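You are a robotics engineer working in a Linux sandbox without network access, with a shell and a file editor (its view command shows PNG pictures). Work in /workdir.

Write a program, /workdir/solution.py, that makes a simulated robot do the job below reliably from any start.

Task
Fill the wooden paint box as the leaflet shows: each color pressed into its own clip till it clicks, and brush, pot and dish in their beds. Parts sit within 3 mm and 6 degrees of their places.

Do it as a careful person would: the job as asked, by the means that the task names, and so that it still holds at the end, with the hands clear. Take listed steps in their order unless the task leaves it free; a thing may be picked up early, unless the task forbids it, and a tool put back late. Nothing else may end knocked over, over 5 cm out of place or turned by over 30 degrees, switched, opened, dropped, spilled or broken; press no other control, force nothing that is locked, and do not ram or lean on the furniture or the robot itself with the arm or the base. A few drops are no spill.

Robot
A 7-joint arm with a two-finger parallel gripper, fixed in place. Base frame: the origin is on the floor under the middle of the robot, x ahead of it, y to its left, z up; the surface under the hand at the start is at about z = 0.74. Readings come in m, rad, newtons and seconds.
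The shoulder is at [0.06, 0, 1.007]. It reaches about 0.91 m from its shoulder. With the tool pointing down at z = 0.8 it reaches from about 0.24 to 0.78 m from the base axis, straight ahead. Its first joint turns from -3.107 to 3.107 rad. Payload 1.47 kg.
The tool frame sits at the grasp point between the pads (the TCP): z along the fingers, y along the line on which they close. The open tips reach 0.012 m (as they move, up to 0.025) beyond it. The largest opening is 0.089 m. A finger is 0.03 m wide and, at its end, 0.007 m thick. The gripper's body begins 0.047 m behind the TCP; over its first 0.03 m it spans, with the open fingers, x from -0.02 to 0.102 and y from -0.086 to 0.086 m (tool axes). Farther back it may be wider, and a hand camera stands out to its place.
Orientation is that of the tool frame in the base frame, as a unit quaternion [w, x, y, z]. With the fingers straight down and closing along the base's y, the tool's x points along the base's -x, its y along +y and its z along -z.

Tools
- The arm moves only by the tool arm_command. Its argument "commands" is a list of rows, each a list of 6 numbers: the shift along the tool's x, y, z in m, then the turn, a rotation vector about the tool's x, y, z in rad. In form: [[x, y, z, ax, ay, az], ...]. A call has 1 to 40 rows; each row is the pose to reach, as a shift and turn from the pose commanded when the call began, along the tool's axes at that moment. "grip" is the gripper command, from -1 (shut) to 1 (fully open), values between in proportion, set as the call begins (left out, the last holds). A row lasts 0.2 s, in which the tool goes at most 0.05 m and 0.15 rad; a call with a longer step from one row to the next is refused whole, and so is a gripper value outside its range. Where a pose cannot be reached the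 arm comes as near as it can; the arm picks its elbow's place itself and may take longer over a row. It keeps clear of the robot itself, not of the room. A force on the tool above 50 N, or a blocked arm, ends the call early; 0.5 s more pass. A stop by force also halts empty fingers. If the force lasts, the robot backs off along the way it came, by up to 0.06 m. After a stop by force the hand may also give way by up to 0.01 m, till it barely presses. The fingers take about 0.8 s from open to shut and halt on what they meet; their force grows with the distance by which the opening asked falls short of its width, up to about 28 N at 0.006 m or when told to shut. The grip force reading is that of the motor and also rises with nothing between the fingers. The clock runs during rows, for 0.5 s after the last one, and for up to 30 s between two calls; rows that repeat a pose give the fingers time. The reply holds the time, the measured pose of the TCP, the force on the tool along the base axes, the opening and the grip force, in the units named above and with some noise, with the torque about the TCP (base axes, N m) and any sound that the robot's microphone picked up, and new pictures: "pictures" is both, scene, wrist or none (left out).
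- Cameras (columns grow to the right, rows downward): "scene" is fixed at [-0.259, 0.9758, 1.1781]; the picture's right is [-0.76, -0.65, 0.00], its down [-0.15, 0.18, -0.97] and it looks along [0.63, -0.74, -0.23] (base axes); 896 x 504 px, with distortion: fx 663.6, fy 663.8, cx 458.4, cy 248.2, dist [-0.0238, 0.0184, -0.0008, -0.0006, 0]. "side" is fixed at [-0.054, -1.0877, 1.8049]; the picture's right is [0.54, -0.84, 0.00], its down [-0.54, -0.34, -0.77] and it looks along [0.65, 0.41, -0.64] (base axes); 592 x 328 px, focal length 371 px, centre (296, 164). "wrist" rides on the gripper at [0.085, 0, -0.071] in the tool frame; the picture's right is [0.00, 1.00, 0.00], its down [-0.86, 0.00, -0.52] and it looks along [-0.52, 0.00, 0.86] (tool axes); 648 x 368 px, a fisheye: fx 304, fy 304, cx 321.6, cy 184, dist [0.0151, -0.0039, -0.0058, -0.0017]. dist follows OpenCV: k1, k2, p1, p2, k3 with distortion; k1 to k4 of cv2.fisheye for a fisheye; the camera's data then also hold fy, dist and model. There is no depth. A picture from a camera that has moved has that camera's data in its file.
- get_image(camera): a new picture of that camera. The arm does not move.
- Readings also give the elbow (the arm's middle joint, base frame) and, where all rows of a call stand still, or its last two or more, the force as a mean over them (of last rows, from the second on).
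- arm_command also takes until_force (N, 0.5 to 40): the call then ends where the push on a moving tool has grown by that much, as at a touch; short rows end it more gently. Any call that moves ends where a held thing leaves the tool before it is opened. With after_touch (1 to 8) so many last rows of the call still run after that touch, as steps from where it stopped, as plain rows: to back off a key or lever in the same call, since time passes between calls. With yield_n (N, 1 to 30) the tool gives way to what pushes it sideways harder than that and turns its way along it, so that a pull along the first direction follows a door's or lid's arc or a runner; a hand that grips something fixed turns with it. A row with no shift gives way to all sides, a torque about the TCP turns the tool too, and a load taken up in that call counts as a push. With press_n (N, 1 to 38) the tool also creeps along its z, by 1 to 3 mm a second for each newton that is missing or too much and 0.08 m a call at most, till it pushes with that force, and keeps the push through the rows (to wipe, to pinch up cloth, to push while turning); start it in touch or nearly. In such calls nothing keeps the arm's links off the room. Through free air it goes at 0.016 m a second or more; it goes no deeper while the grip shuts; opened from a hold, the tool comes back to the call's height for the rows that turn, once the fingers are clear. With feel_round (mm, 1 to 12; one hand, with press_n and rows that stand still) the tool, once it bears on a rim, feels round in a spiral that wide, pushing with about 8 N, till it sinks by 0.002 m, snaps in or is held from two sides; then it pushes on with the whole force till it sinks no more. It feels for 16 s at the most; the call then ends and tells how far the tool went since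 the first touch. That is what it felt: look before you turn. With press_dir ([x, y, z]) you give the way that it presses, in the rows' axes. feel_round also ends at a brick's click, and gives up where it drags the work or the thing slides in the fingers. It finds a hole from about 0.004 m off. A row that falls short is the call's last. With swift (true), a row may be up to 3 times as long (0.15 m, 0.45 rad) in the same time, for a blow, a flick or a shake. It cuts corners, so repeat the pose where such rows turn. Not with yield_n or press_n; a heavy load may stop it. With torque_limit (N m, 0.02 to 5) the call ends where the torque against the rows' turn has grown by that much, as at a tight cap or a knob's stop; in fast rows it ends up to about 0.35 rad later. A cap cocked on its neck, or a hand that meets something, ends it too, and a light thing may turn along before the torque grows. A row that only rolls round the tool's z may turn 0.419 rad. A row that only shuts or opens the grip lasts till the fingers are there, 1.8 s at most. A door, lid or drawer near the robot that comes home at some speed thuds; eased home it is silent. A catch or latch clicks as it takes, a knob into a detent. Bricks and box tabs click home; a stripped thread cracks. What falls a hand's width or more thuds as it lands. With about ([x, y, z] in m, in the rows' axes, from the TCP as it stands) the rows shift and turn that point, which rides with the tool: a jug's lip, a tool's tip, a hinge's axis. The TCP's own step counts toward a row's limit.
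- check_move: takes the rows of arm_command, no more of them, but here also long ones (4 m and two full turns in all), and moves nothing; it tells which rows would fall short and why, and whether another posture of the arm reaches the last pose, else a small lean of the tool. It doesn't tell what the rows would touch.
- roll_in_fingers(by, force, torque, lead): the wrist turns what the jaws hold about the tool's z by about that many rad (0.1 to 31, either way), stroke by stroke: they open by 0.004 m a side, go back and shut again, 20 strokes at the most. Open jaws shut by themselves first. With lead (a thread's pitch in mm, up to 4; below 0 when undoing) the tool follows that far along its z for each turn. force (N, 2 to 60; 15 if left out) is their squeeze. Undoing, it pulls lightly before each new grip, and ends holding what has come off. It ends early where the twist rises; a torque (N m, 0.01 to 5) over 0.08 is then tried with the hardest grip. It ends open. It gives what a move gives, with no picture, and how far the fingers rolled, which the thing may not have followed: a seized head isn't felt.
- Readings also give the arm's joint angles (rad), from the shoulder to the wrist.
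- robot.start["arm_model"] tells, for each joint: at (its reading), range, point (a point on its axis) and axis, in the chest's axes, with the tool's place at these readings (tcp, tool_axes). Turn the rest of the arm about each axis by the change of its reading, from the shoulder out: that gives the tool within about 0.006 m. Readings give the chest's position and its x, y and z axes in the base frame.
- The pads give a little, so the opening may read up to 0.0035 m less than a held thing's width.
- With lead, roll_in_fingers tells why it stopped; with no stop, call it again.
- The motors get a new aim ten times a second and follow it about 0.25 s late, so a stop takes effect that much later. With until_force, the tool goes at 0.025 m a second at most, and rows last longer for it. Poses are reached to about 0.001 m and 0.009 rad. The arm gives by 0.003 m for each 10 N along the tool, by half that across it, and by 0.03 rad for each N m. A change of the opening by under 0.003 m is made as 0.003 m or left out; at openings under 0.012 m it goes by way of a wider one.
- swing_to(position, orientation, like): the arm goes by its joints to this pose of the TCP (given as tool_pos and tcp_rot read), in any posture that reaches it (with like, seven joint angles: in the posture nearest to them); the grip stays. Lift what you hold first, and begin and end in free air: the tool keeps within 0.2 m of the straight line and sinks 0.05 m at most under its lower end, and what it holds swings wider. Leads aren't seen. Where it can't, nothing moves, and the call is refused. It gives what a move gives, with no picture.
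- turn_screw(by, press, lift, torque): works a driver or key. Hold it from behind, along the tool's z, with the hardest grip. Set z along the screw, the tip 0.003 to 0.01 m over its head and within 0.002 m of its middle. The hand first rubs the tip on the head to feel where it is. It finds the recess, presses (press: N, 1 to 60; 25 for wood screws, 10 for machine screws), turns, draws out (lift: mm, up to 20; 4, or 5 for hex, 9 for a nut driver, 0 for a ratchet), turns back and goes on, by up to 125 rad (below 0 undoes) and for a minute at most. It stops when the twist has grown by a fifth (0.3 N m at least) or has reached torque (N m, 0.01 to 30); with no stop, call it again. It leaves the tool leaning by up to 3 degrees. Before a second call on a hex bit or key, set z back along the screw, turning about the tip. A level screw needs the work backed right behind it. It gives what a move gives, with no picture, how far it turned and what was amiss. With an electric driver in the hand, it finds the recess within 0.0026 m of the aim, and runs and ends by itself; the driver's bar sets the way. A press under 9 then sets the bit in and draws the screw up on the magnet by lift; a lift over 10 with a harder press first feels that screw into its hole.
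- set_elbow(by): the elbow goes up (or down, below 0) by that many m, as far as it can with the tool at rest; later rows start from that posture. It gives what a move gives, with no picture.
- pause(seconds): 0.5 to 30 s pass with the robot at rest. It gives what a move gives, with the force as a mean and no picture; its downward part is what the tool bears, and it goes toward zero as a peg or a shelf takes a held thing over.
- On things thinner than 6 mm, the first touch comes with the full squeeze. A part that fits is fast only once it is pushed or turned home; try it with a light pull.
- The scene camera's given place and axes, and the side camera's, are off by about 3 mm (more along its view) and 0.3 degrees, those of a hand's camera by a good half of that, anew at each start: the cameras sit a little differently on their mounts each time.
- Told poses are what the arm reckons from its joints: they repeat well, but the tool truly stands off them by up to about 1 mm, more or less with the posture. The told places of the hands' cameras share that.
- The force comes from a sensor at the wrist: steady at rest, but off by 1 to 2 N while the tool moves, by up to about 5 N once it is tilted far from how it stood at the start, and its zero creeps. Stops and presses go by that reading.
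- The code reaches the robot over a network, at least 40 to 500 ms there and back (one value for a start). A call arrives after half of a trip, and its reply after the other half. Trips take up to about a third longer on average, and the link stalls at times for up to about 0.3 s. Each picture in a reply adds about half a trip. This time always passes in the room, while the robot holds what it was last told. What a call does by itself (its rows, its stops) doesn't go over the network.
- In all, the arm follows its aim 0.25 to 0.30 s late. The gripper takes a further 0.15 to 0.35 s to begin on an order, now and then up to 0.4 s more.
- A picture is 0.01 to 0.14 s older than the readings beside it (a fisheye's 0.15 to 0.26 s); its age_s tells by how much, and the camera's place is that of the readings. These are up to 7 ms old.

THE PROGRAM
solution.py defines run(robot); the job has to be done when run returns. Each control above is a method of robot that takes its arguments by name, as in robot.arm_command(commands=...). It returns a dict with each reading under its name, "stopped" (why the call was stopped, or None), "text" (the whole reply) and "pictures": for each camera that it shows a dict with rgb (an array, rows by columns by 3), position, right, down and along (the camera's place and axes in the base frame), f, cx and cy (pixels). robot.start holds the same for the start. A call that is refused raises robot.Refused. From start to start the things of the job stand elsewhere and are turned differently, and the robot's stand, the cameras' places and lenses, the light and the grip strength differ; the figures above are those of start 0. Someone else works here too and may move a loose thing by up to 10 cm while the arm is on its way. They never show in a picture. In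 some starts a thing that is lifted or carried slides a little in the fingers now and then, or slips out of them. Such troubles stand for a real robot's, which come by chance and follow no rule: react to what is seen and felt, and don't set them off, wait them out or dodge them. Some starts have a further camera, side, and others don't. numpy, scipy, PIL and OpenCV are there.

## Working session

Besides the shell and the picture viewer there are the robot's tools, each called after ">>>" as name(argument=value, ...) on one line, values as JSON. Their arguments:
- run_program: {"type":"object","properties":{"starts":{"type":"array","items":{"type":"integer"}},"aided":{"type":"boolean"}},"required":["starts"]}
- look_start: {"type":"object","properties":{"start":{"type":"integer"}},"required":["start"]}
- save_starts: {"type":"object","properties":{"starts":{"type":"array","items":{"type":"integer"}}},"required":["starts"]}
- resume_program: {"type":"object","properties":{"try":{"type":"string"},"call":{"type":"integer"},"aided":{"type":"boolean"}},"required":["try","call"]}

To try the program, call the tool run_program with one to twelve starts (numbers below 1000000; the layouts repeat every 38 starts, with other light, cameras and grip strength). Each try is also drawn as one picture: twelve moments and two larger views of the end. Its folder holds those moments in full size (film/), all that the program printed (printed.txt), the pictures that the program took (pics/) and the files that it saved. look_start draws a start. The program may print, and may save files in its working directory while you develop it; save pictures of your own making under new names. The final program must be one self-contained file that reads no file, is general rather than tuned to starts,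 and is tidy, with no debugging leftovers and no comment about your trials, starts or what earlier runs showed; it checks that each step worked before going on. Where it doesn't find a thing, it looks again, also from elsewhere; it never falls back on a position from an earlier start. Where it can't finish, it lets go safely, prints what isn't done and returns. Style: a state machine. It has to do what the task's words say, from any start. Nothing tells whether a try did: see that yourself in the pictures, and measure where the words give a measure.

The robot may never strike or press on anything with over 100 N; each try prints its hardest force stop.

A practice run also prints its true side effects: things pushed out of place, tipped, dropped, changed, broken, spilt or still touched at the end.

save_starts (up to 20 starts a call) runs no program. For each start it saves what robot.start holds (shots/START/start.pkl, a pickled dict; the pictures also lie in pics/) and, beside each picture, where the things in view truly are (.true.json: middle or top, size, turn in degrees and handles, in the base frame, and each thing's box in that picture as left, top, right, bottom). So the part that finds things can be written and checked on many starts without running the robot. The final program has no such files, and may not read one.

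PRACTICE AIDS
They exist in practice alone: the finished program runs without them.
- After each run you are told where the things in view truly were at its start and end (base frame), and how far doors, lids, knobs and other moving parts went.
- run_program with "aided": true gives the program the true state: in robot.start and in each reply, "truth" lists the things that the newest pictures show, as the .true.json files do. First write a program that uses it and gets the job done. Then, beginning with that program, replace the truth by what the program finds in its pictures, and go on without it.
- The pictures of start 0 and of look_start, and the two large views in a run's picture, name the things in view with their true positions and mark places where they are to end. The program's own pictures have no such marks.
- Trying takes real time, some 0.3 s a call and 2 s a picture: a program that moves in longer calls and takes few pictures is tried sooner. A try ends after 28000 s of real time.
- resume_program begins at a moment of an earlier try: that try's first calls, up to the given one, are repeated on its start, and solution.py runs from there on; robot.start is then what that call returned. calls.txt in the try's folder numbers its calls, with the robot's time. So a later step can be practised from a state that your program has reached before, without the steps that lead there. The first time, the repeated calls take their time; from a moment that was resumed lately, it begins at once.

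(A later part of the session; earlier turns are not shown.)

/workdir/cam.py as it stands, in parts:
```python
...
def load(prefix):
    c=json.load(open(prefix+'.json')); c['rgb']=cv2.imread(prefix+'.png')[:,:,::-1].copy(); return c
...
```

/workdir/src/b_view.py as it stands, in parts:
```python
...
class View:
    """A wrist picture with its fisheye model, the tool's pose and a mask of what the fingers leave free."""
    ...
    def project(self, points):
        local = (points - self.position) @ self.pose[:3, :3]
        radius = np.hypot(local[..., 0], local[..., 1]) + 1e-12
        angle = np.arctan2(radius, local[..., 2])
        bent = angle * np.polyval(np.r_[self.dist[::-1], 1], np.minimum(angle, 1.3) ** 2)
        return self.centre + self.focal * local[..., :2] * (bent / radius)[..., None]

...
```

>>> run_program(starts=[1,3,6,9,10,16,21,25,30,37], aided=true)

```text
start 1: the program ran to its end; ended at 192 s after 60 calls; force stops 0; side effects: none; picture: runs/009_start1/film.png
truly, at the start (base frame, m): water pot middle [0.701, -0.034, 0.766], turned 48.0 degrees; mixing dish middle [0.736, -0.216, 0.759], turned -74.0 degrees; water brush middle [0.632, 0.469, 0.755], turned -141.0 degrees; white paint pan middle [0.356, -0.142, 0.748], turned 173.0 degrees; yellow paint pan middle [0.413, 0.108, 0.751], turned -173.0 degrees; orange paint pan middle [0.53, -0.123, 0.757], turned -23.0 degrees; red paint pan middle [0.42, 0.247, 0.754], turned -89.0 degrees; pink paint pan middle [0.541, 0.379, 0.757], turned -105.0 degrees; purple paint pan middle [0.687, 0.163, 0.757], turned -2.0 degrees; blue paint pan middle [0.705, 0.231, 0.757], turned -47.0 degrees; teal paint pan middle [0.574, -0.249, 0.757], turned -18.0 degrees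; green paint pan middle [0.338, 0.025, 0.748], turned -81.0 degrees; brown paint pan middle [0.467, 0.49, 0.754], turned 157.0 degrees; grey paint pan middle [0.425, -0.239, 0.755], turned -133.0 degrees; black paint pan middle [0.491, 0.329, 0.757], turned -45.0 degrees
truly, at the end (base frame, m): water pot middle [0.701, -0.034, 0.766], turned 48.0 degrees; mixing dish middle [0.736, -0.216, 0.759], turned -74.0 degrees; water brush middle [0.632, 0.469, 0.755], turned -141.0 degrees; white paint pan middle [0.356, -0.142, 0.748], turned 173.0 degrees; yellow paint pan middle [0.413, 0.108, 0.751], turned -173.0 degrees; orange paint pan middle [0.53, -0.123, 0.757], turned -23.0 degrees; red paint pan middle [0.42, 0.247, 0.754], turned -89.0 degrees; pink paint pan middle [0.541, 0.379, 0.757], turned -105.0 degrees; purple paint pan middle [0.687, 0.163, 0.757], turned -2.0 degrees; blue paint pan middle [0.705, 0.231, 0.757], turned -47.0 degrees; teal paint pan middle [0.574, -0.249, 0.757], turned -18.0 degrees; green paint pan middle [0.338, 0.025, 0.748], turned -81.0 degrees; brown paint pan middle [0.499, 0.542, 0.748], turned 141.0 degrees; grey paint pan middle [0.425, -0.239, 0.755], turned -133.0 degrees; black paint pan middle [0.491, 0.329, 0.757], turned -45.0 degrees; wooden paint box middle [0.535, 0.1, 0.759], turned -90.0 degrees

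start 3: the program ran to its end; ended at 181 s after 60 calls; force stops 0; side effects: none; picture: runs/009_start3/film.png
truly, at the start (base frame, m): water pot middle [0.695, 0.0, 0.766], turned 144.0 degrees; mixing dish middle [0.638, -0.146, 0.759], turned -45.0 degrees; water brush middle [0.611, 0.526, 0.755], turned 169.0 degrees; white paint pan middle [0.465, -0.213, 0.757], turned -166.0 degrees; yellow paint pan middle [0.362, 0.196, 0.748], turned 52.0 degrees; orange paint pan middle [0.515, -0.215, 0.757], turned -99.0 degrees; red paint pan middle [0.415, 0.177, 0.753], turned 69.0 degrees; pink paint pan middle [0.375, 0.389, 0.748], turned -81.0 degrees; purple paint pan middle [0.707, 0.213, 0.757], turned 120.0 degrees; blue paint pan middle [0.73, 0.111, 0.757], turned 134.0 degrees; teal paint pan middle [0.512, -0.098, 0.757], turned 24.0 degrees; green paint pan middle [0.509, -0.035, 0.757], turned 102.0 degrees; brown paint pan middle [0.469, 0.481, 0.757], turned 129.0 degrees; grey paint pan middle [0.436, -0.108, 0.757], turned -164.0 degrees; black paint pan middle [0.414, 0.102, 0.748], turned -167.0 degrees; wooden paint box middle [0.535, 0.15, 0.759], turned -90.0 degrees
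truly, at the end (base frame, m): water pot middle [0.695, 0.0, 0.766], turned 144.0 degrees; mixing dish middle [0.638, -0.146, 0.759], turned -45.0 degrees; water brush middle [0.611, 0.526, 0.755], turned 169.0 degrees; white paint pan middle [0.465, -0.213, 0.757], turned -166.0 degrees; yellow paint pan middle [0.362, 0.196, 0.748], turned 52.0 degrees; orange paint pan middle [0.515, -0.215, 0.757], turned -99.0 degrees; red paint pan middle [0.415, 0.177, 0.753], turned 69.0 degrees; pink paint pan middle [0.375, 0.389, 0.748], turned -81.0 degrees; purple paint pan middle [0.707, 0.213, 0.757], turned 120.0 degrees; blue paint pan middle [0.73, 0.111, 0.757], turned 134.0 degrees; teal paint pan middle [0.512, -0.098, 0.757], turned 24.0 degrees; green paint pan middle [0.509, -0.035, 0.757], turned 102.0 degrees; brown paint pan middle [0.469, 0.481, 0.757], turned 129.0 degrees; grey paint pan middle [0.436, -0.108, 0.757], turned -164.0 degrees; black paint pan middle [0.414, 0.102, 0.748], turned -167.0 degrees; wooden paint box middle [0.535, 0.15, 0.759], turned -90.0 degrees

start 6: the program ran to its end; ended at 197 s after 60 calls; force stops 0; side effects: none; picture: runs/009_start6/film.png
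truly, at the start (base frame, m): water pot middle [0.686, 0.144, 0.766], turned 144.0 degrees; mixing dish middle [0.657, -0.264, 0.759], turned 48.0 degrees; water brush middle [0.712, 0.351, 0.755], turned -77.0 degrees; white paint pan middle [0.441, -0.086, 0.757], turned -35.0 degrees; yellow paint pan middle [0.538, 0.357, 0.757], turned -19.0 degrees; orange paint pan middle [0.41, 0.025, 0.751], turned -47.0 degrees; red paint pan middle [0.512, 0.462, 0.757], turned 160.0 degrees; pink paint pan middle [0.266, 0.263, 0.748], turned 128.0 degrees; purple paint pan middle [0.725, -0.082, 0.757], turned -21.0 degrees; blue paint pan middle [0.634, 0.258, 0.757], turned -115.0 degrees; teal paint pan middle [0.361, 0.061, 0.748], turned -58.0 degrees; green paint pan middle [0.344, -0.055, 0.748], turned 165.0 degrees; brown paint pan middle [0.431, 0.182, 0.757], turned -138.0 degrees; grey paint pan middle [0.46, -0.234, 0.757], turned -114.0 degrees; black paint pan middle [0.433, 0.299, 0.757], turned 77.0 degrees; wooden paint box middle [0.535, 0.1, 0.759], turned -90.0 degrees
truly, at the end (base frame, m): water pot middle [0.686, 0.144, 0.766], turned 144.0 degrees; mixing dish middle [0.657, -0.264, 0.759], turned 48.0 degrees; water brush middle [0.712, 0.351, 0.755], turned -77.0 degrees; white paint pan middle [0.441, -0.086, 0.757], turned -35.0 degrees; yellow paint pan middle [0.538, 0.357, 0.757], turned -19.0 degrees; orange paint pan middle [0.41, 0.025, 0.751], turned -47.0 degrees; red paint pan middle [0.512, 0.462, 0.757], turned 160.0 degrees; pink paint pan middle [0.266, 0.263, 0.748], turned 128.0 degrees; purple paint pan middle [0.725, -0.082, 0.757], turned -21.0 degrees; blue paint pan middle [0.634, 0.258, 0.757], turned -115.0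 degrees; teal paint pan middle [0.361, 0.061, 0.748], turned -58.0 degrees; green paint pan middle [0.344, -0.055, 0.748], turned 165.0 degrees; brown paint pan middle [0.431, 0.182, 0.757], turned -138.0 degrees; grey paint pan middle [0.46, -0.234, 0.757], turned -114.0 degrees; black paint pan middle [0.433, 0.299, 0.757], turned 77.0 degrees; wooden paint box middle [0.535, 0.1, 0.759], turned -90.0 degrees

start 9: the program ran to its end; ended at 203 s after 60 calls; force stops 0; side effects: none; picture: runs/009_start9/film.png
truly, at the start (base frame, m): water pot middle [0.747, 0.057, 0.766], turned -34.0 degrees; mixing dish middle [0.685, -0.402, 0.759], turned -167.0 degrees; water brush middle [0.677, 0.219, 0.755], turned 47.0 degrees; white paint pan middle [0.564, -0.398, 0.757], turned 11.0 degrees; yellow paint pan middle [0.438, 0.322, 0.757], turned -36.0 degrees; orange paint pan middle [0.493, -0.306, 0.757], turned -13.0 degrees; red paint pan middle [0.391, 0.102, 0.748], turned -166.0 degrees; pink paint pan middle [0.554, 0.254, 0.757], turned 135.0 degrees; purple paint pan middle [0.75, -0.192, 0.757], turned -3.0 degrees; blue paint pan middle [0.718, -0.058, 0.757], turned -120.0 degrees; teal paint pan middle [0.408, -0.243, 0.751], turned 170.0 degrees; green paint pan middle [0.54, -0.326, 0.757], turned -170.0 degrees; brown paint pan middle [0.527, 0.324, 0.757], turned 180.0 degrees; grey paint pan middle [0.303, -0.34, 0.748], turned 51.0 degrees; black paint pan middle [0.361, -0.076, 0.748], turned 112.0 degrees; wooden paint box middle [0.535, -0.05, 0.759], turned -90.0 degrees
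truly, at the end (base frame, m): water pot middle [0.747, 0.057, 0.766], turned -34.0 degrees; mixing dish middle [0.685, -0.402, 0.759], turned -167.0 degrees; water brush middle [0.677, 0.219, 0.755], turned 47.0 degrees; white paint pan middle [0.564, -0.398, 0.757], turned 11.0 degrees; yellow paint pan middle [0.438, 0.322, 0.757], turned -36.0 degrees; orange paint pan middle [0.493, -0.306, 0.757], turned -13.0 degrees; red paint pan middle [0.391, 0.102, 0.748], turned -166.0 degrees; pink paint pan middle [0.554, 0.254, 0.757], turned 135.0 degrees; purple paint pan middle [0.75, -0.192, 0.757], turned -3.0 degrees; blue paint pan middle [0.718, -0.058, 0.757], turned -120.0 degrees; teal paint pan middle [0.408, -0.243, 0.751], turned 170.0 degrees; green paint pan middle [0.54, -0.326, 0.757], turned -170.0 degrees; brown paint pan middle [0.527, 0.324, 0.757], turned 180.0 degrees; grey paint pan middle [0.303, -0.34, 0.748], turned 51.0 degrees; black paint pan middle [0.361, -0.076, 0.748], turned 112.0 degrees; wooden paint box middle [0.535, -0.05, 0.759], turned -90.0 degrees

start 10: the program ran to its end; ended at 189 s after 60 calls; force stops 0; side effects: none; picture: runs/009_start10/film.png
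truly, at the start (base frame, m): water pot middle [0.65, -0.08, 0.766], turned -13.0 degrees; mixing dish middle [0.721, -0.213, 0.759], turned 51.0 degrees; water brush middle [0.735, 0.376, 0.755], turned 72.0 degrees; white paint pan middle [0.473, -0.097, 0.755], turned -83.0 degrees; yellow paint pan middle [0.507, 0.255, 0.757], turned -143.0 degrees; orange paint pan middle [0.539, -0.192, 0.757], turned 26.0 degrees; red paint pan middle [0.548, 0.443, 0.757], turned -4.0 degrees; pink paint pan middle [0.618, 0.346, 0.757], turned -8.0 degrees; purple paint pan middle [0.727, 0.03, 0.757], turned 33.0 degrees; blue paint pan middle [0.75, 0.104, 0.757], turned 50.0 degrees; teal paint pan middle [0.414, -0.03, 0.748], turned -64.0 degrees; green paint pan middle [0.57, -0.12, 0.757], turned 45.0 degrees; brown paint pan middle [0.467, 0.331, 0.752], turned -176.0 degrees; grey paint pan middle [0.518, -0.27, 0.757], turned 36.0 degrees; black paint pan middle [0.48, 0.086, 0.757], turned -23.0 degrees; wooden paint box middle [0.585, 0.1, 0.759], turned -90.0 degrees
truly, at the end (base frame, m): water pot middle [0.65, -0.08, 0.766], turned -13.0 degrees; mixing dish middle [0.721, -0.213, 0.759], turned 51.0 degrees; water brush middle [0.735, 0.376, 0.755], turned 72.0 degrees; white paint pan middle [0.473, -0.097, 0.755], turned -83.0 degrees; yellow paint pan middle [0.507, 0.255, 0.757], turned -143.0 degrees; orange paint pan middle [0.539, -0.192, 0.757], turned 26.0 degrees; red paint pan middle [0.548, 0.443, 0.757], turned -4.0 degrees; pink paint pan middle [0.618, 0.346, 0.757], turned -8.0 degrees; purple paint pan middle [0.727, 0.03, 0.757], turned 33.0 degrees; blue paint pan middle [0.75, 0.104, 0.757], turned 50.0 degrees; teal paint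 pan middle [0.414, -0.03, 0.748], turned -64.0 degrees; green paint pan middle [0.57, -0.12, 0.757], turned 45.0 degrees; brown paint pan middle [0.467, 0.331, 0.752], turned -176.0 degrees; grey paint pan middle [0.518, -0.27, 0.757], turned 36.0 degrees; black paint pan middle [0.48, 0.086, 0.757], turned -23.0 degrees; wooden paint box middle [0.585, 0.1, 0.759], turned -90.0 degrees

start 16: the program ran to its end; ended at 198 s after 60 calls; force stops 0; side effects: none; picture: runs/009_start16/film.png
truly, at the start (base frame, m): water pot middle [0.605, -0.184, 0.766], turned -87.0 degrees; mixing dish middle [0.639, -0.384, 0.758], turned -125.0 degrees; water brush middle [0.76, 0.244, 0.755], turned -173.0 degrees; white paint pan middle [0.469, -0.287, 0.754], turned 111.0 degrees; yellow paint pan middle [0.484, 0.35, 0.757], turned 21.0 degrees; orange paint pan middle [0.548, -0.222, 0.757], turned -112.0 degrees; red paint pan middle [0.536, 0.347, 0.757], turned 128.0 degrees; pink paint pan middle [0.398, -0.022, 0.748], turned 1.0 degrees; purple paint pan middle [0.788, 0.109, 0.757], turned -30.0 degrees; blue paint pan middle [0.74, -0.025, 0.757], turned 155.0 degrees; teal paint pan middle [0.425, -0.085, 0.748], turned -173.0 degrees; green paint pan middle [0.443, -0.169, 0.748], turned -134.0 degrees; brown paint pan middle [0.595, 0.17, 0.757], turned -117.0 degrees; grey paint pan middle [0.555, -0.376, 0.757], turned 21.0 degrees; black paint pan middle [0.588, 0.351, 0.757], turned -46.0 degrees; wooden paint box middle [0.585, 0.0, 0.759], turned -90.0 degrees
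truly, at the end (base frame, m): water pot middle [0.605, -0.184, 0.766], turned -87.0 degrees; mixing dish middle [0.639, -0.384, 0.758], turned -125.0 degrees; water brush middle [0.76, 0.244, 0.755], turned -173.0 degrees; white paint pan middle [0.469, -0.287, 0.754], turned 111.0 degrees; yellow paint pan middle [0.484, 0.35, 0.757], turned 21.0 degrees; orange paint pan middle [0.548, -0.222, 0.757], turned -112.0 degrees; red paint pan middle [0.536, 0.347, 0.757], turned 128.0 degrees; pink paint pan middle [0.398, -0.022, 0.748], turned 1.0 degrees; purple paint pan middle [0.788, 0.109, 0.757], turned -30.0 degrees; blue paint pan middle [0.74, -0.025, 0.757], turned 155.0 degrees; teal paint pan middle [0.425, -0.085, 0.748], turned -173.0 degrees; green paint pan middle [0.443, -0.169, 0.748], turned -134.0 degrees; brown paint pan middle [0.595, 0.17, 0.757], turned -117.0 degrees; grey paint pan middle [0.555, -0.376, 0.757], turned 21.0 degrees; black paint pan middle [0.588, 0.351, 0.757], turned -46.0 degrees; brass knob middle [0.34, 0.25, 0.516], turned -90.0 degrees

start 21: the program ran to its end; ended at 181 s after 60 calls; force stops 0; side effects: none; picture: runs/009_start21/film.png
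truly, at the start (base frame, m): water pot middle [0.789, -0.037, 0.766], turned -144.0 degrees; mixing dish middle [0.787, -0.141, 0.759], turned 45.0 degrees; water brush middle [0.694, 0.359, 0.763], turned 85.0 degrees; white paint pan middle [0.534, -0.29, 0.754], turned 20.0 degrees; yellow paint pan middle [0.59, 0.33, 0.757], turned -50.0 degrees; orange paint pan middle [0.515, -0.236, 0.757], turned 133.0 degrees; red paint pan middle [0.549, 0.41, 0.757], turned 50.0 degrees; pink paint pan middle [0.377, 0.126, 0.748], turned 31.0 degrees; purple paint pan middle [0.768, 0.073, 0.757], turned -89.0 degrees; blue paint pan middle [0.72, 0.023, 0.757], turned 109.0 degrees; teal paint pan middle [0.449, 0.1, 0.748], turned -98.0 degrees; green paint pan middle [0.501, -0.119, 0.757], turned 156.0 degrees; brown paint pan middle [0.475, 0.008, 0.755], turned -68.0 degrees; grey paint pan middle [0.612, -0.248, 0.757], turned -72.0 degrees; black paint pan middle [0.43, 0.386, 0.748], turned 56.0 degrees; wooden paint box middle [0.585, 0.1, 0.759], turned -90.0 degrees
truly, at the end (base frame, m): water pot middle [0.789, -0.037, 0.766], turned -144.0 degrees; mixing dish middle [0.787, -0.141, 0.759], turned 45.0 degrees; water brush middle [0.694, 0.359, 0.763], turned 85.0 degrees; white paint pan middle [0.534, -0.29, 0.754], turned 20.0 degrees; yellow paint pan middle [0.59, 0.33, 0.757], turned -50.0 degrees; orange paint pan middle [0.515, -0.236, 0.757], turned 133.0 degrees; red paint pan middle [0.549, 0.41, 0.757], turned 50.0 degrees; pink paint pan middle [0.377, 0.126, 0.748], turned 31.0 degrees; purple paint pan middle [0.768, 0.073, 0.757], turned -89.0 degrees; blue paint pan middle [0.72, 0.023, 0.757], turned 109.0 degrees; teal paint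 pan middle [0.449, 0.1, 0.748], turned -98.0 degrees; green paint pan middle [0.501, -0.119, 0.757], turned 156.0 degrees; brown paint pan middle [0.475, 0.008, 0.755], turned -68.0 degrees; grey paint pan middle [0.612, -0.248, 0.757], turned -72.0 degrees; black paint pan middle [0.43, 0.386, 0.748], turned 56.0 degrees; wooden paint box middle [0.585, 0.1, 0.759], turned -90.0 degrees

start 25: the program ran to its end; ended at 190 s after 60 calls; force stops 0; side effects: none; picture: runs/009_start25/film.png
truly, at the start (base frame, m): water pot middle [0.665, 0.034, 0.766], turned 32.0 degrees; mixing dish middle [0.738, -0.065, 0.759], turned -132.0 degrees; water brush middle [0.741, 0.502, 0.755], turned 44.0 degrees; white paint pan middle [0.459, 0.15, 0.748], turned 147.0 degrees; yellow paint pan middle [0.401, 0.314, 0.748], turned 42.0 degrees; orange paint pan middle [0.59, -0.022, 0.757], turned -9.0 degrees; red paint pan middle [0.504, 0.547, 0.757], turned 81.0 degrees; pink paint pan middle [0.524, 0.615, 0.757], turned 28.0 degrees; purple paint pan middle [0.699, 0.221, 0.757], turned -29.0 degrees; blue paint pan middle [0.799, 0.365, 0.757], turned -8.0 degrees; teal paint pan middle [0.409, 0.165, 0.748], turned 97.0 degrees; green paint pan middle [0.377, -0.022, 0.748], turned -157.0 degrees; brown paint pan middle [0.532, 0.444, 0.757], turned -109.0 degrees; grey paint pan middle [0.41, 0.06, 0.748], turned 151.0 degrees; black paint pan middle [0.366, 0.374, 0.748], turned -81.0 degrees; wooden paint box middle [0.585, 0.25, 0.759], turned -90.0 degrees
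truly, at the end (base frame, m): water pot middle [0.665, 0.034, 0.766], turned 32.0 degrees; mixing dish middle [0.738, -0.065, 0.759], turned -132.0 degrees; water brush middle [0.741, 0.502, 0.755], turned 44.0 degrees; white paint pan middle [0.459, 0.15, 0.748], turned 147.0 degrees; yellow paint pan middle [0.401, 0.314, 0.748], turned 42.0 degrees; orange paint pan middle [0.59, -0.022, 0.757], turned -9.0 degrees; red paint pan middle [0.504, 0.547, 0.757], turned 81.0 degrees; pink paint pan middle [0.524, 0.615, 0.757], turned 28.0 degrees; purple paint pan middle [0.699, 0.221, 0.757], turned -29.0 degrees; blue paint pan middle [0.799, 0.365, 0.757], turned -8.0 degrees; teal paint pan middle [0.409, 0.165, 0.748], turned 97.0 degrees; green paint pan middle [0.377, -0.022, 0.748], turned -157.0 degrees; brown paint pan middle [0.532, 0.444, 0.757], turned -109.0 degrees; grey paint pan middle [0.41, 0.06, 0.748], turned 151.0 degrees; black paint pan middle [0.366, 0.374, 0.748], turned -81.0 degrees; wooden paint box middle [0.585, 0.25, 0.759], turned -90.0 degrees

start 30: the program ran to its end; ended at 195 s after 60 calls; force stops 0; side effects: none; picture: runs/009_start30/film.png
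truly, at the start (base frame, m): water pot middle [0.739, 0.32, 0.766], turned -169.0 degrees; mixing dish middle [0.729, -0.058, 0.759], turned -124.0 degrees; water brush middle [0.724, 0.482, 0.755], turned 150.0 degrees; white paint pan middle [0.382, 0.135, 0.748], turned -135.0 degrees; yellow paint pan middle [0.442, 0.521, 0.757], turned 162.0 degrees; orange paint pan middle [0.543, -0.01, 0.757], turned 118.0 degrees; red paint pan middle [0.423, 0.337, 0.755], turned -118.0 degrees; pink paint pan middle [0.494, 0.352, 0.757], turned 83.0 degrees; purple paint pan middle [0.663, 0.095, 0.757], turned -27.0 degrees; blue paint pan middle [0.629, 0.406, 0.757], turned -44.0 degrees; teal paint pan middle [0.419, 0.015, 0.754], turned -56.0 degrees; green paint pan middle [0.502, -0.135, 0.757], turned 144.0 degrees; brown paint pan middle [0.354, 0.431, 0.748], turned 133.0 degrees; grey paint pan middle [0.318, -0.052, 0.748], turned -11.0 degrees; black paint pan middle [0.517, 0.508, 0.757], turned -68.0 degrees; wooden paint box middle [0.535, 0.2, 0.759], turned -90.0 degrees
truly, at the end (base frame, m): water pot middle [0.739, 0.32, 0.766], turned -169.0 degrees; mixing dish middle [0.729, -0.058, 0.759], turned -124.0 degrees; water brush middle [0.724, 0.482, 0.755], turned 150.0 degrees; white paint pan middle [0.382, 0.135, 0.748], turned -135.0 degrees; yellow paint pan middle [0.442, 0.521, 0.757], turned 162.0 degrees; orange paint pan middle [0.543, -0.01, 0.757], turned 118.0 degrees; red paint pan middle [0.423, 0.337, 0.755], turned -118.0 degrees; pink paint pan middle [0.494, 0.352, 0.757], turned 83.0 degrees; purple paint pan middle [0.663, 0.095, 0.757], turned -27.0 degrees; blue paint pan middle [0.629, 0.406, 0.757], turned -44.0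 degrees; teal paint pan middle [0.419, 0.015, 0.754], turned -56.0 degrees; green paint pan middle [0.502, -0.135, 0.757], turned 144.0 degrees; brown paint pan middle [0.354, 0.431, 0.748], turned 133.0 degrees; grey paint pan middle [0.318, -0.052, 0.748], turned -11.0 degrees; black paint pan middle [0.517, 0.508, 0.757], turned -68.0 degrees; wooden paint box middle [0.535, 0.2, 0.759], turned -90.0 degrees

start 37: the program ran to its end; ended at 196 s after 60 calls; force stops 0; side effects: none; picture: runs/009_start37/film.png
truly, at the start (base frame, m): water pot middle [0.673, 0.278, 0.766], turned 144.0 degrees; mixing dish middle [0.635, -0.02, 0.759], turned -64.0 degrees; water brush middle [0.691, 0.473, 0.755], turned -70.0 degrees; white paint pan middle [0.448, -0.092, 0.757], turned -179.0 degrees; yellow paint pan middle [0.482, 0.555, 0.757], turned 129.0 degrees; orange paint pan middle [0.359, 0.024, 0.748], turned -91.0 degrees; red paint pan middle [0.555, 0.505, 0.757], turned 135.0 degrees; pink paint pan middle [0.389, 0.493, 0.748], turned -119.0 degrees; purple paint pan middle [0.723, 0.149, 0.757], turned 133.0 degrees; blue paint pan middle [0.608, 0.377, 0.757], turned 157.0 degrees; teal paint pan middle [0.569, -0.205, 0.751], turned 103.0 degrees; green paint pan middle [0.486, -0.188, 0.754], turned -143.0 degrees; brown paint pan middle [0.361, 0.183, 0.748], turned -53.0 degrees; grey paint pan middle [0.377, 0.113, 0.748], turned 172.0 degrees; black paint pan middle [0.56, 0.554, 0.757], turned -104.0 degrees; wooden paint box middle [0.535, 0.2, 0.759], turned -90.0 degrees
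truly, at the end (base frame, m): water pot middle [0.673, 0.278, 0.766], turned 144.0 degrees; mixing dish middle [0.635, -0.02, 0.759], turned -64.0 degrees; water brush middle [0.691, 0.473, 0.755], turned -70.0 degrees; white paint pan middle [0.448, -0.092, 0.757], turned -179.0 degrees; yellow paint pan middle [0.482, 0.555, 0.757], turned 129.0 degrees; orange paint pan middle [0.359, 0.024, 0.748], turned -91.0 degrees; red paint pan middle [0.555, 0.505, 0.757], turned 135.0 degrees; pink paint pan middle [0.389, 0.493, 0.748], turned -119.0 degrees; purple paint pan middle [0.723, 0.149, 0.757], turned 133.0 degrees; blue paint pan middle [0.608, 0.377, 0.757], turned 157.0 degrees; green paint pan middle [0.486, -0.188, 0.754], turned -143.0 degrees; brown paint pan middle [0.361, 0.183, 0.748], turned -53.0 degrees; grey paint pan middle [0.377, 0.113, 0.748], turned 172.0 degrees; black paint pan middle [0.56, 0.554, 0.757], turned -104.0 degrees; wooden paint box middle [0.535, 0.2, 0.759], turned -90.0 degrees; watercolor box board middle [0.61, 0.2, 0.748], turned -90.0 degrees
```

```bash
cd /workdir && ls runs runs/009_start1 && ls -la runs/009_start*/data.pkl && python -c "
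import pickle
D=pickle.load(open('runs/009_start1/data.pkl','rb'))
print([d['tag'] for d in D])
print(D[5]['truth']['white paint pan'] if 'white paint pan' in D[5]['truth'] else D[5]['truth'].keys())
print(D[-1]['truth'].keys())
print(D[-1]['truth']['grey paint pan'])
print(D[-1]['truth']['water brush'])
print(D[-1]['picture'].keys())
"
```

```text
runs:
002_start1
004_start0
005_start0
006_start0
007_start0
008_start34
009_start1
009_start10
009_start16
009_start21
009_start25
009_start3
009_start30
009_start37
009_start6
009_start9

runs/009_start1:
calls.txt
data.pkl
film
film.png
pics
printed.txt
solution.py
-rw-r--r-- 1 agent agent 31615241 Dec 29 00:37 runs/009_start1/data.pkl
-rw-r--r-- 1 agent agent 31614450 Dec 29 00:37 runs/009_start10/data.pkl
-rw-r--r-- 1 agent agent 31615134 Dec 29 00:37 runs/009_start16/data.pkl
-rw-r--r-- 1 agent agent 31614882 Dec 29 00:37 runs/009_start21/data.pkl
-rw-r--r-- 1 agent agent 31614450 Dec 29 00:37 runs/009_start25/data.pkl
-rw-r--r-- 1 agent agent 31614614 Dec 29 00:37 runs/009_start3/data.pkl
-rw-r--r-- 1 agent agent 31614718 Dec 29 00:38 runs/009_start30/data.pkl
-rw-r--r-- 1 agent agent 31615014 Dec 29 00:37 runs/009_start37/data.pkl
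-rw-r--r-- 1 agent agent 31614450 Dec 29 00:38 runs/009_start6/data.pkl
-rw-r--r-- 1 agent agent 31614638 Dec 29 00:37 runs/009_start9/data.pkl
['start', 'home', 'survey', 'survey', 'survey', 'survey', 'survey', 'survey', 'survey', 'survey', 'box', 'box', 'box', 'box', 'close grey', 'close grey', 'close teal', 'close teal', 'close white', 'close white', 'close dish', 'close dish', 'close orange', 'close orange', 'close pot', 'close pot', 'close green', 'close green', 'close purple', 'close purple', 'close yellow', 'close yellow', 'close blue', 'close blue', 'close red', 'close red', 'close black', 'close black', 'close pink', 'close pink', 'close brush', 'close brush', 'close brown', 'close brown']
{'name': 'white paint pan', 'centre': [0.356, -0.142, 0.748], 'size': [0.022, 0.032, 0.016], 'yaw': 173.0, 'tilt': 0, 'foot_top_z': [0.74, 0.756]}
dict_keys(['water pot', 'mixing dish', 'water brush', 'white paint pan', 'yellow paint pan', 'orange paint pan', 'red paint pan', 'pink paint pan', 'purple paint pan', 'blue paint pan', 'teal paint pan', 'green paint pan', 'brown paint pan', 'grey paint pan', 'black paint pan', 'wooden paint box', 'watercolor box board', 'orange peg stamp', 'purple peg stamp', 'watercolor box leaflet'])
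{'name': 'grey paint pan', 'centre': [0.425, -0.239, 0.755], 'size': [0.022, 0.032, 0.016], 'yaw': -133.0, 'tilt': 29, 'foot_top_z': [0.739, 0.772]}
{'name': 'water brush', 'centre': [0.632, 0.469, 0.755], 'size': [0.152, 0.012, 0.012], 'yaw': -141.0, 'tilt': 0, 'foot_top_z': [0.749, 0.761]}
dict_keys(['position', 'right', 'down', 'along', 'f', 'cx', 'cy', 'fy', 'dist', 'model', 'age_s', 'rgb'])
```

```bash
cd /workdir && python -c "
import pickle,glob
for f in sorted(glob.glob('runs/00[89]_start*/data.pkl')):
    D=pickle.load(open(f,'rb'))
    T=D[-1]['truth']
    b=T['wooden paint box']['centre']
    print(f,b[:2],[(n,t['centre'],t['size']) for n,t in T.items() if 'pan' not in n and n.split()[-1] not in ('pot','dish','brush','box','board','leaflet')])
    print('   tilts',[(n.split()[0],t['tilt']) for n,t in T.items() if t.get('tilt')])
"
```

```text
runs/008_start34/data.pkl [0.585, 0.15] []
   tilts [('water', 4), ('orange', 90), ('red', 90)]
runs/009_start1/data.pkl [0.535, 0.1] [('orange peg stamp', [0.3, -0.19, 0.529], [0.03, 0.03, 0.064]), ('purple peg stamp', [0.3, -0.115, 0.529], [0.03, 0.03, 0.064])]
   tilts [('yellow', 90), ('red', 24), ('grey', 29)]
runs/009_start10/data.pkl [0.585, 0.1] []
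   tilts [('white', 27), ('brown', 28)]Traceback (most recent call last):
  File "<string>", line 7, in <module>
    print(f,b[:2],[(n,t['centre'],t['size']) for n,t in T.items() if 'pan' not in n and n.split()[-1] not in ('pot','dish','brush','box','board','leaflet')])
                                  ~^^^^^^^^
KeyError: 'size'
```

```bash
cd /workdir && cat > dv.py <<'E'
import pickle,glob,numpy as np,cv2
def data(s):
    return pickle.load(open(glob.glob(f'runs/00[89]_start{s}/data.pkl')[0],'rb'))
def sheet(ims,out,cols,scale=1.0):
    ims=[cv2.resize(i,None,fx=scale,fy=scale,interpolation=cv2.INTER_CUBIC if scale>1 else cv2.INTER_AREA) if scale!=1 else i for i in ims]
    h=max(i.shape[0] for i in ims);w=max(i.shape[1] for i in ims)
    M=np.zeros(((len(ims)+cols-1)//cols*h,cols*w,3),np.uint8)
    for k,i in enumerate(ims):
        M[k//cols*h:k//cols*h+i.shape[0],k%cols*w:k%cols*w+i.shape[1]]=i if i.ndim==3 else i[...,None]
    cv2.imwrite(out,M[...,::-1])
STARTS=[1,3,6,9,10,16,21,25,30,34,37]
E
python -c "
from dv import *
sheet([data(s)[1]['picture']['rgb'] for s in STARTS]+[data(1)[0]['picture']['rgb']],'v/a.png',3,0.9)"
```

```text
(no output)
```

View /workdir/v/a.png

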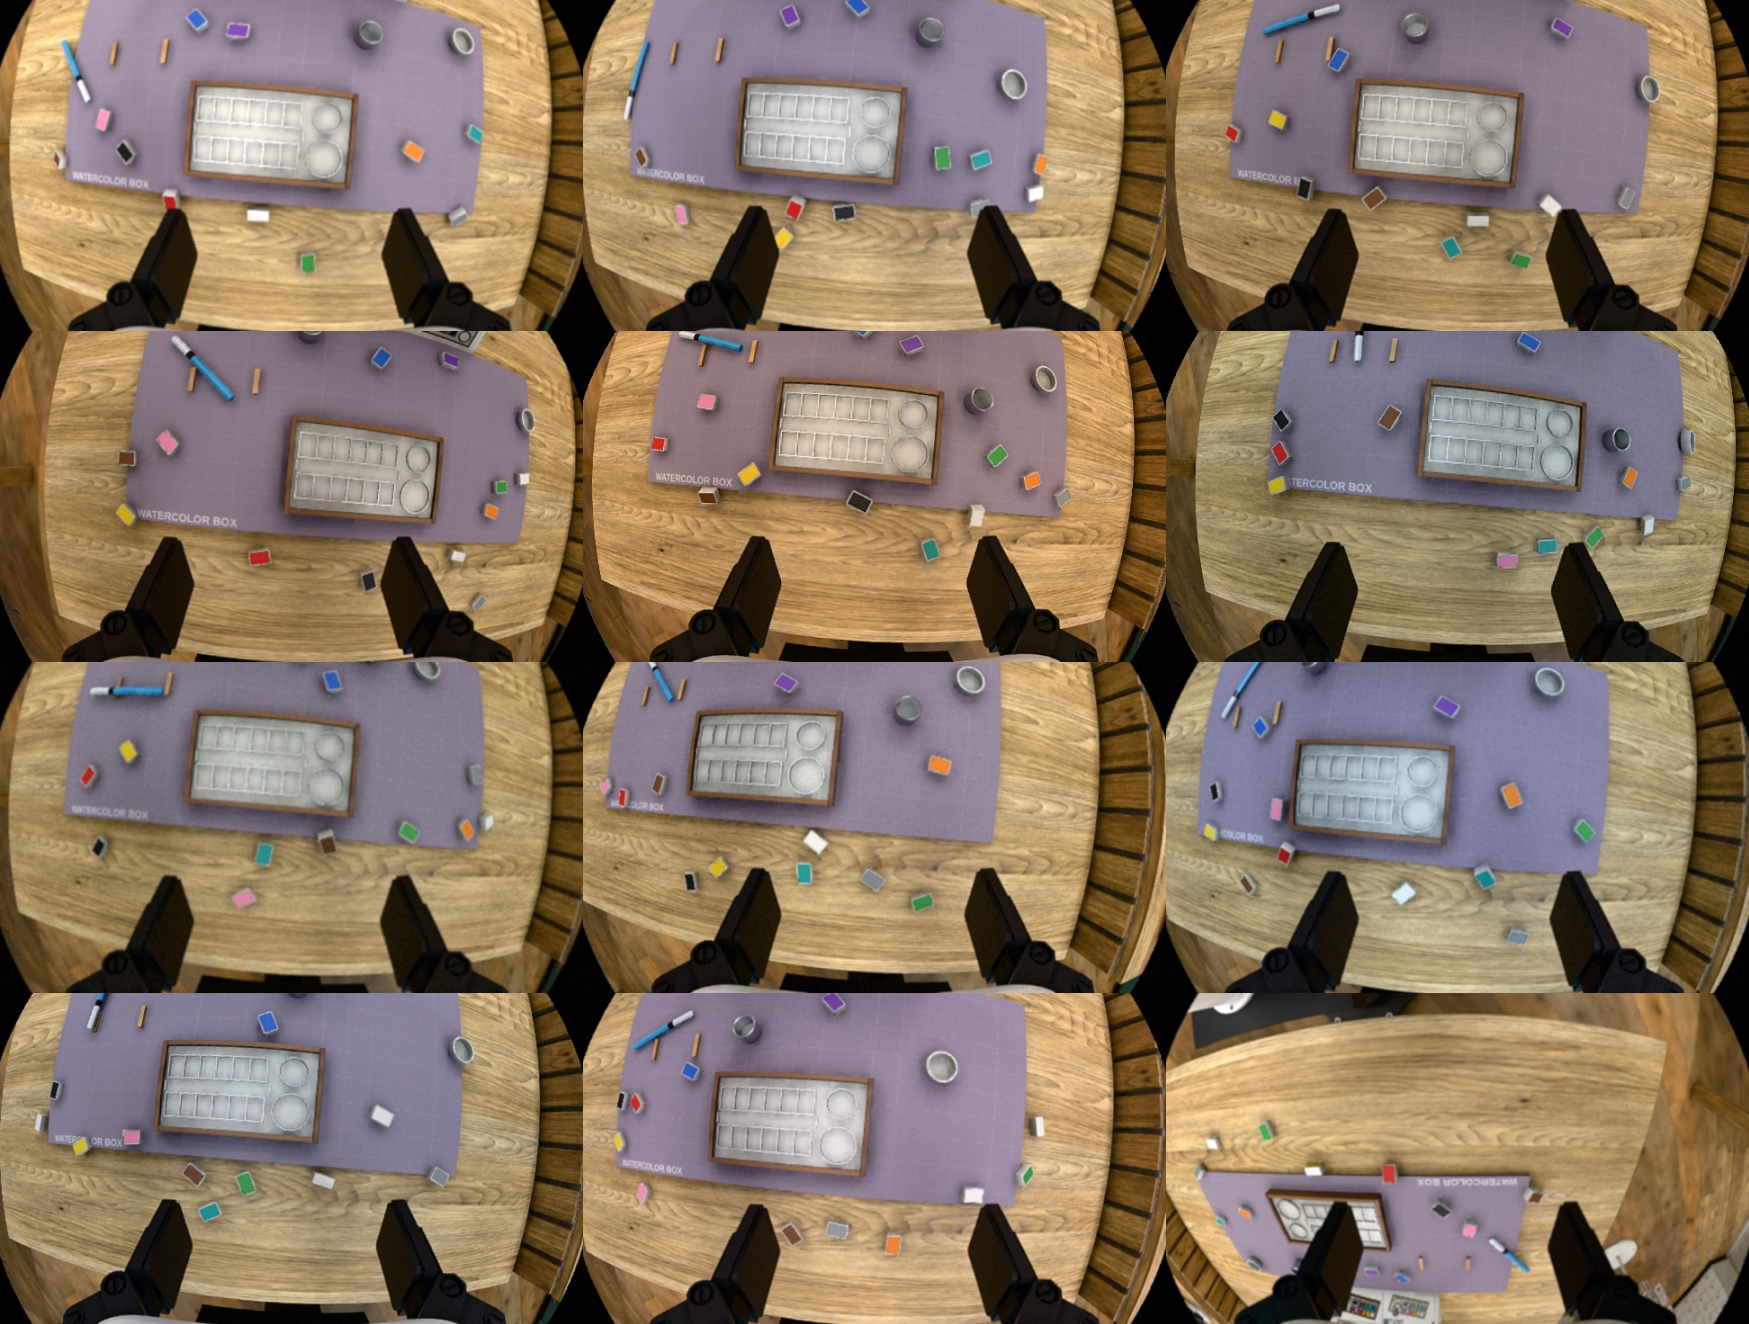

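```bash
cd /workdir && cat src/a_head.py src/b_view.py src/d_world.py > lib.py && cat >> dv.py <<'E'
def tname(k): return k+' paint pan' if k not in('pot','dish','brush') else {'pot':'water pot','dish':'mixing dish','brush':'water brush'}[k]
def crop(v,p,r=55):
    c=v.project(np.array(p)).round().astype(int)
    im=cv2.copyMakeBorder(v.rgb,r+200,r+200,r+200,r+200,cv2.BORDER_CONSTANT)
    return im[c[1]+200:c[1]+200+2*r,c[0]+200:c[0]+200+2*r]
E
python -c "
from dv import *
from lib import *
ims=[]
for s,ks in [(1,'yellow grey red white'),(3,'white grey red black'),(9,'teal grey purple brown'),(10,'white brown pink orange'),(21,'white grey brown purple'),(37,'teal green white yellow')]:
    D=data(s)
    for k in ks.split():
        for d in D:
            if d['tag']=='close '+k:
                ims.append(crop(View(d['picture'],d['tool'],d['opening'],np.eye(4)),d['truth'][tname(k)]['centre']))
sheet(ims,'v/a.png',8,2)"
```

```text
(no output)
```

View /workdir/v/a.png

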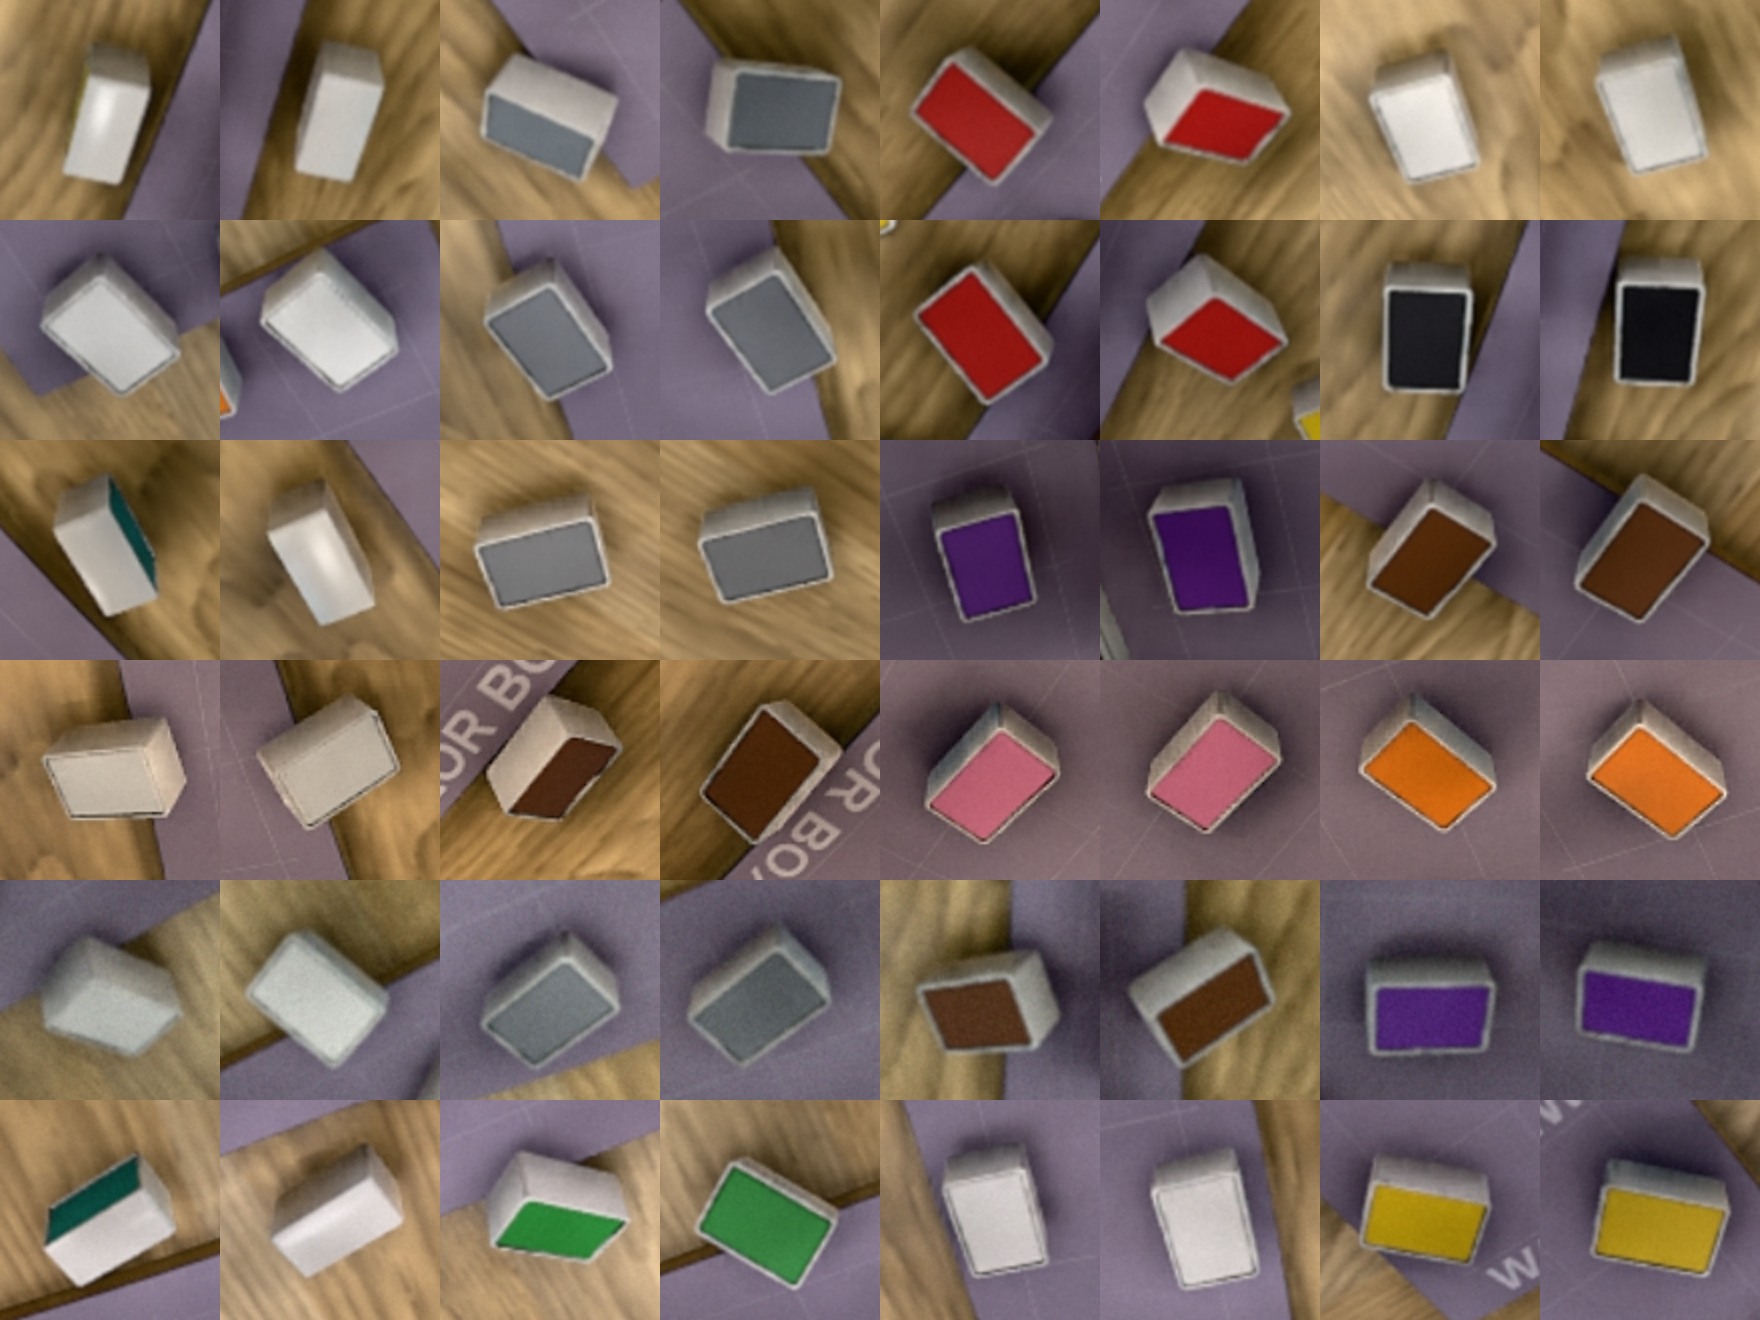

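```bash
cd /workdir && python -c "
from dv import *
from lib import *
ims=[];br=[]
for s in [1,3,10,16,21,25]:
    D=data(s)
    for k in ['dish','pot','brush']:
        for d in D:
            if d['tag']=='close '+k:
                v=View(d['picture'],d['tool'],d['opening'],np.eye(4))
                if k=='brush': br.append(crop(v,d['truth'][tname(k)]['centre'],140))
                else: ims.append(crop(v,d['truth'][tname(k)]['centre'],70))
sheet(ims,'v/b.png',8,1.5); sheet(br,'v/c.png',6,1)
cv2.imwrite('v/a.png',np.vstack([cv2.imread('v/b.png'),cv2.imread('v/c.png')]))"
```

```text
(no output)
```

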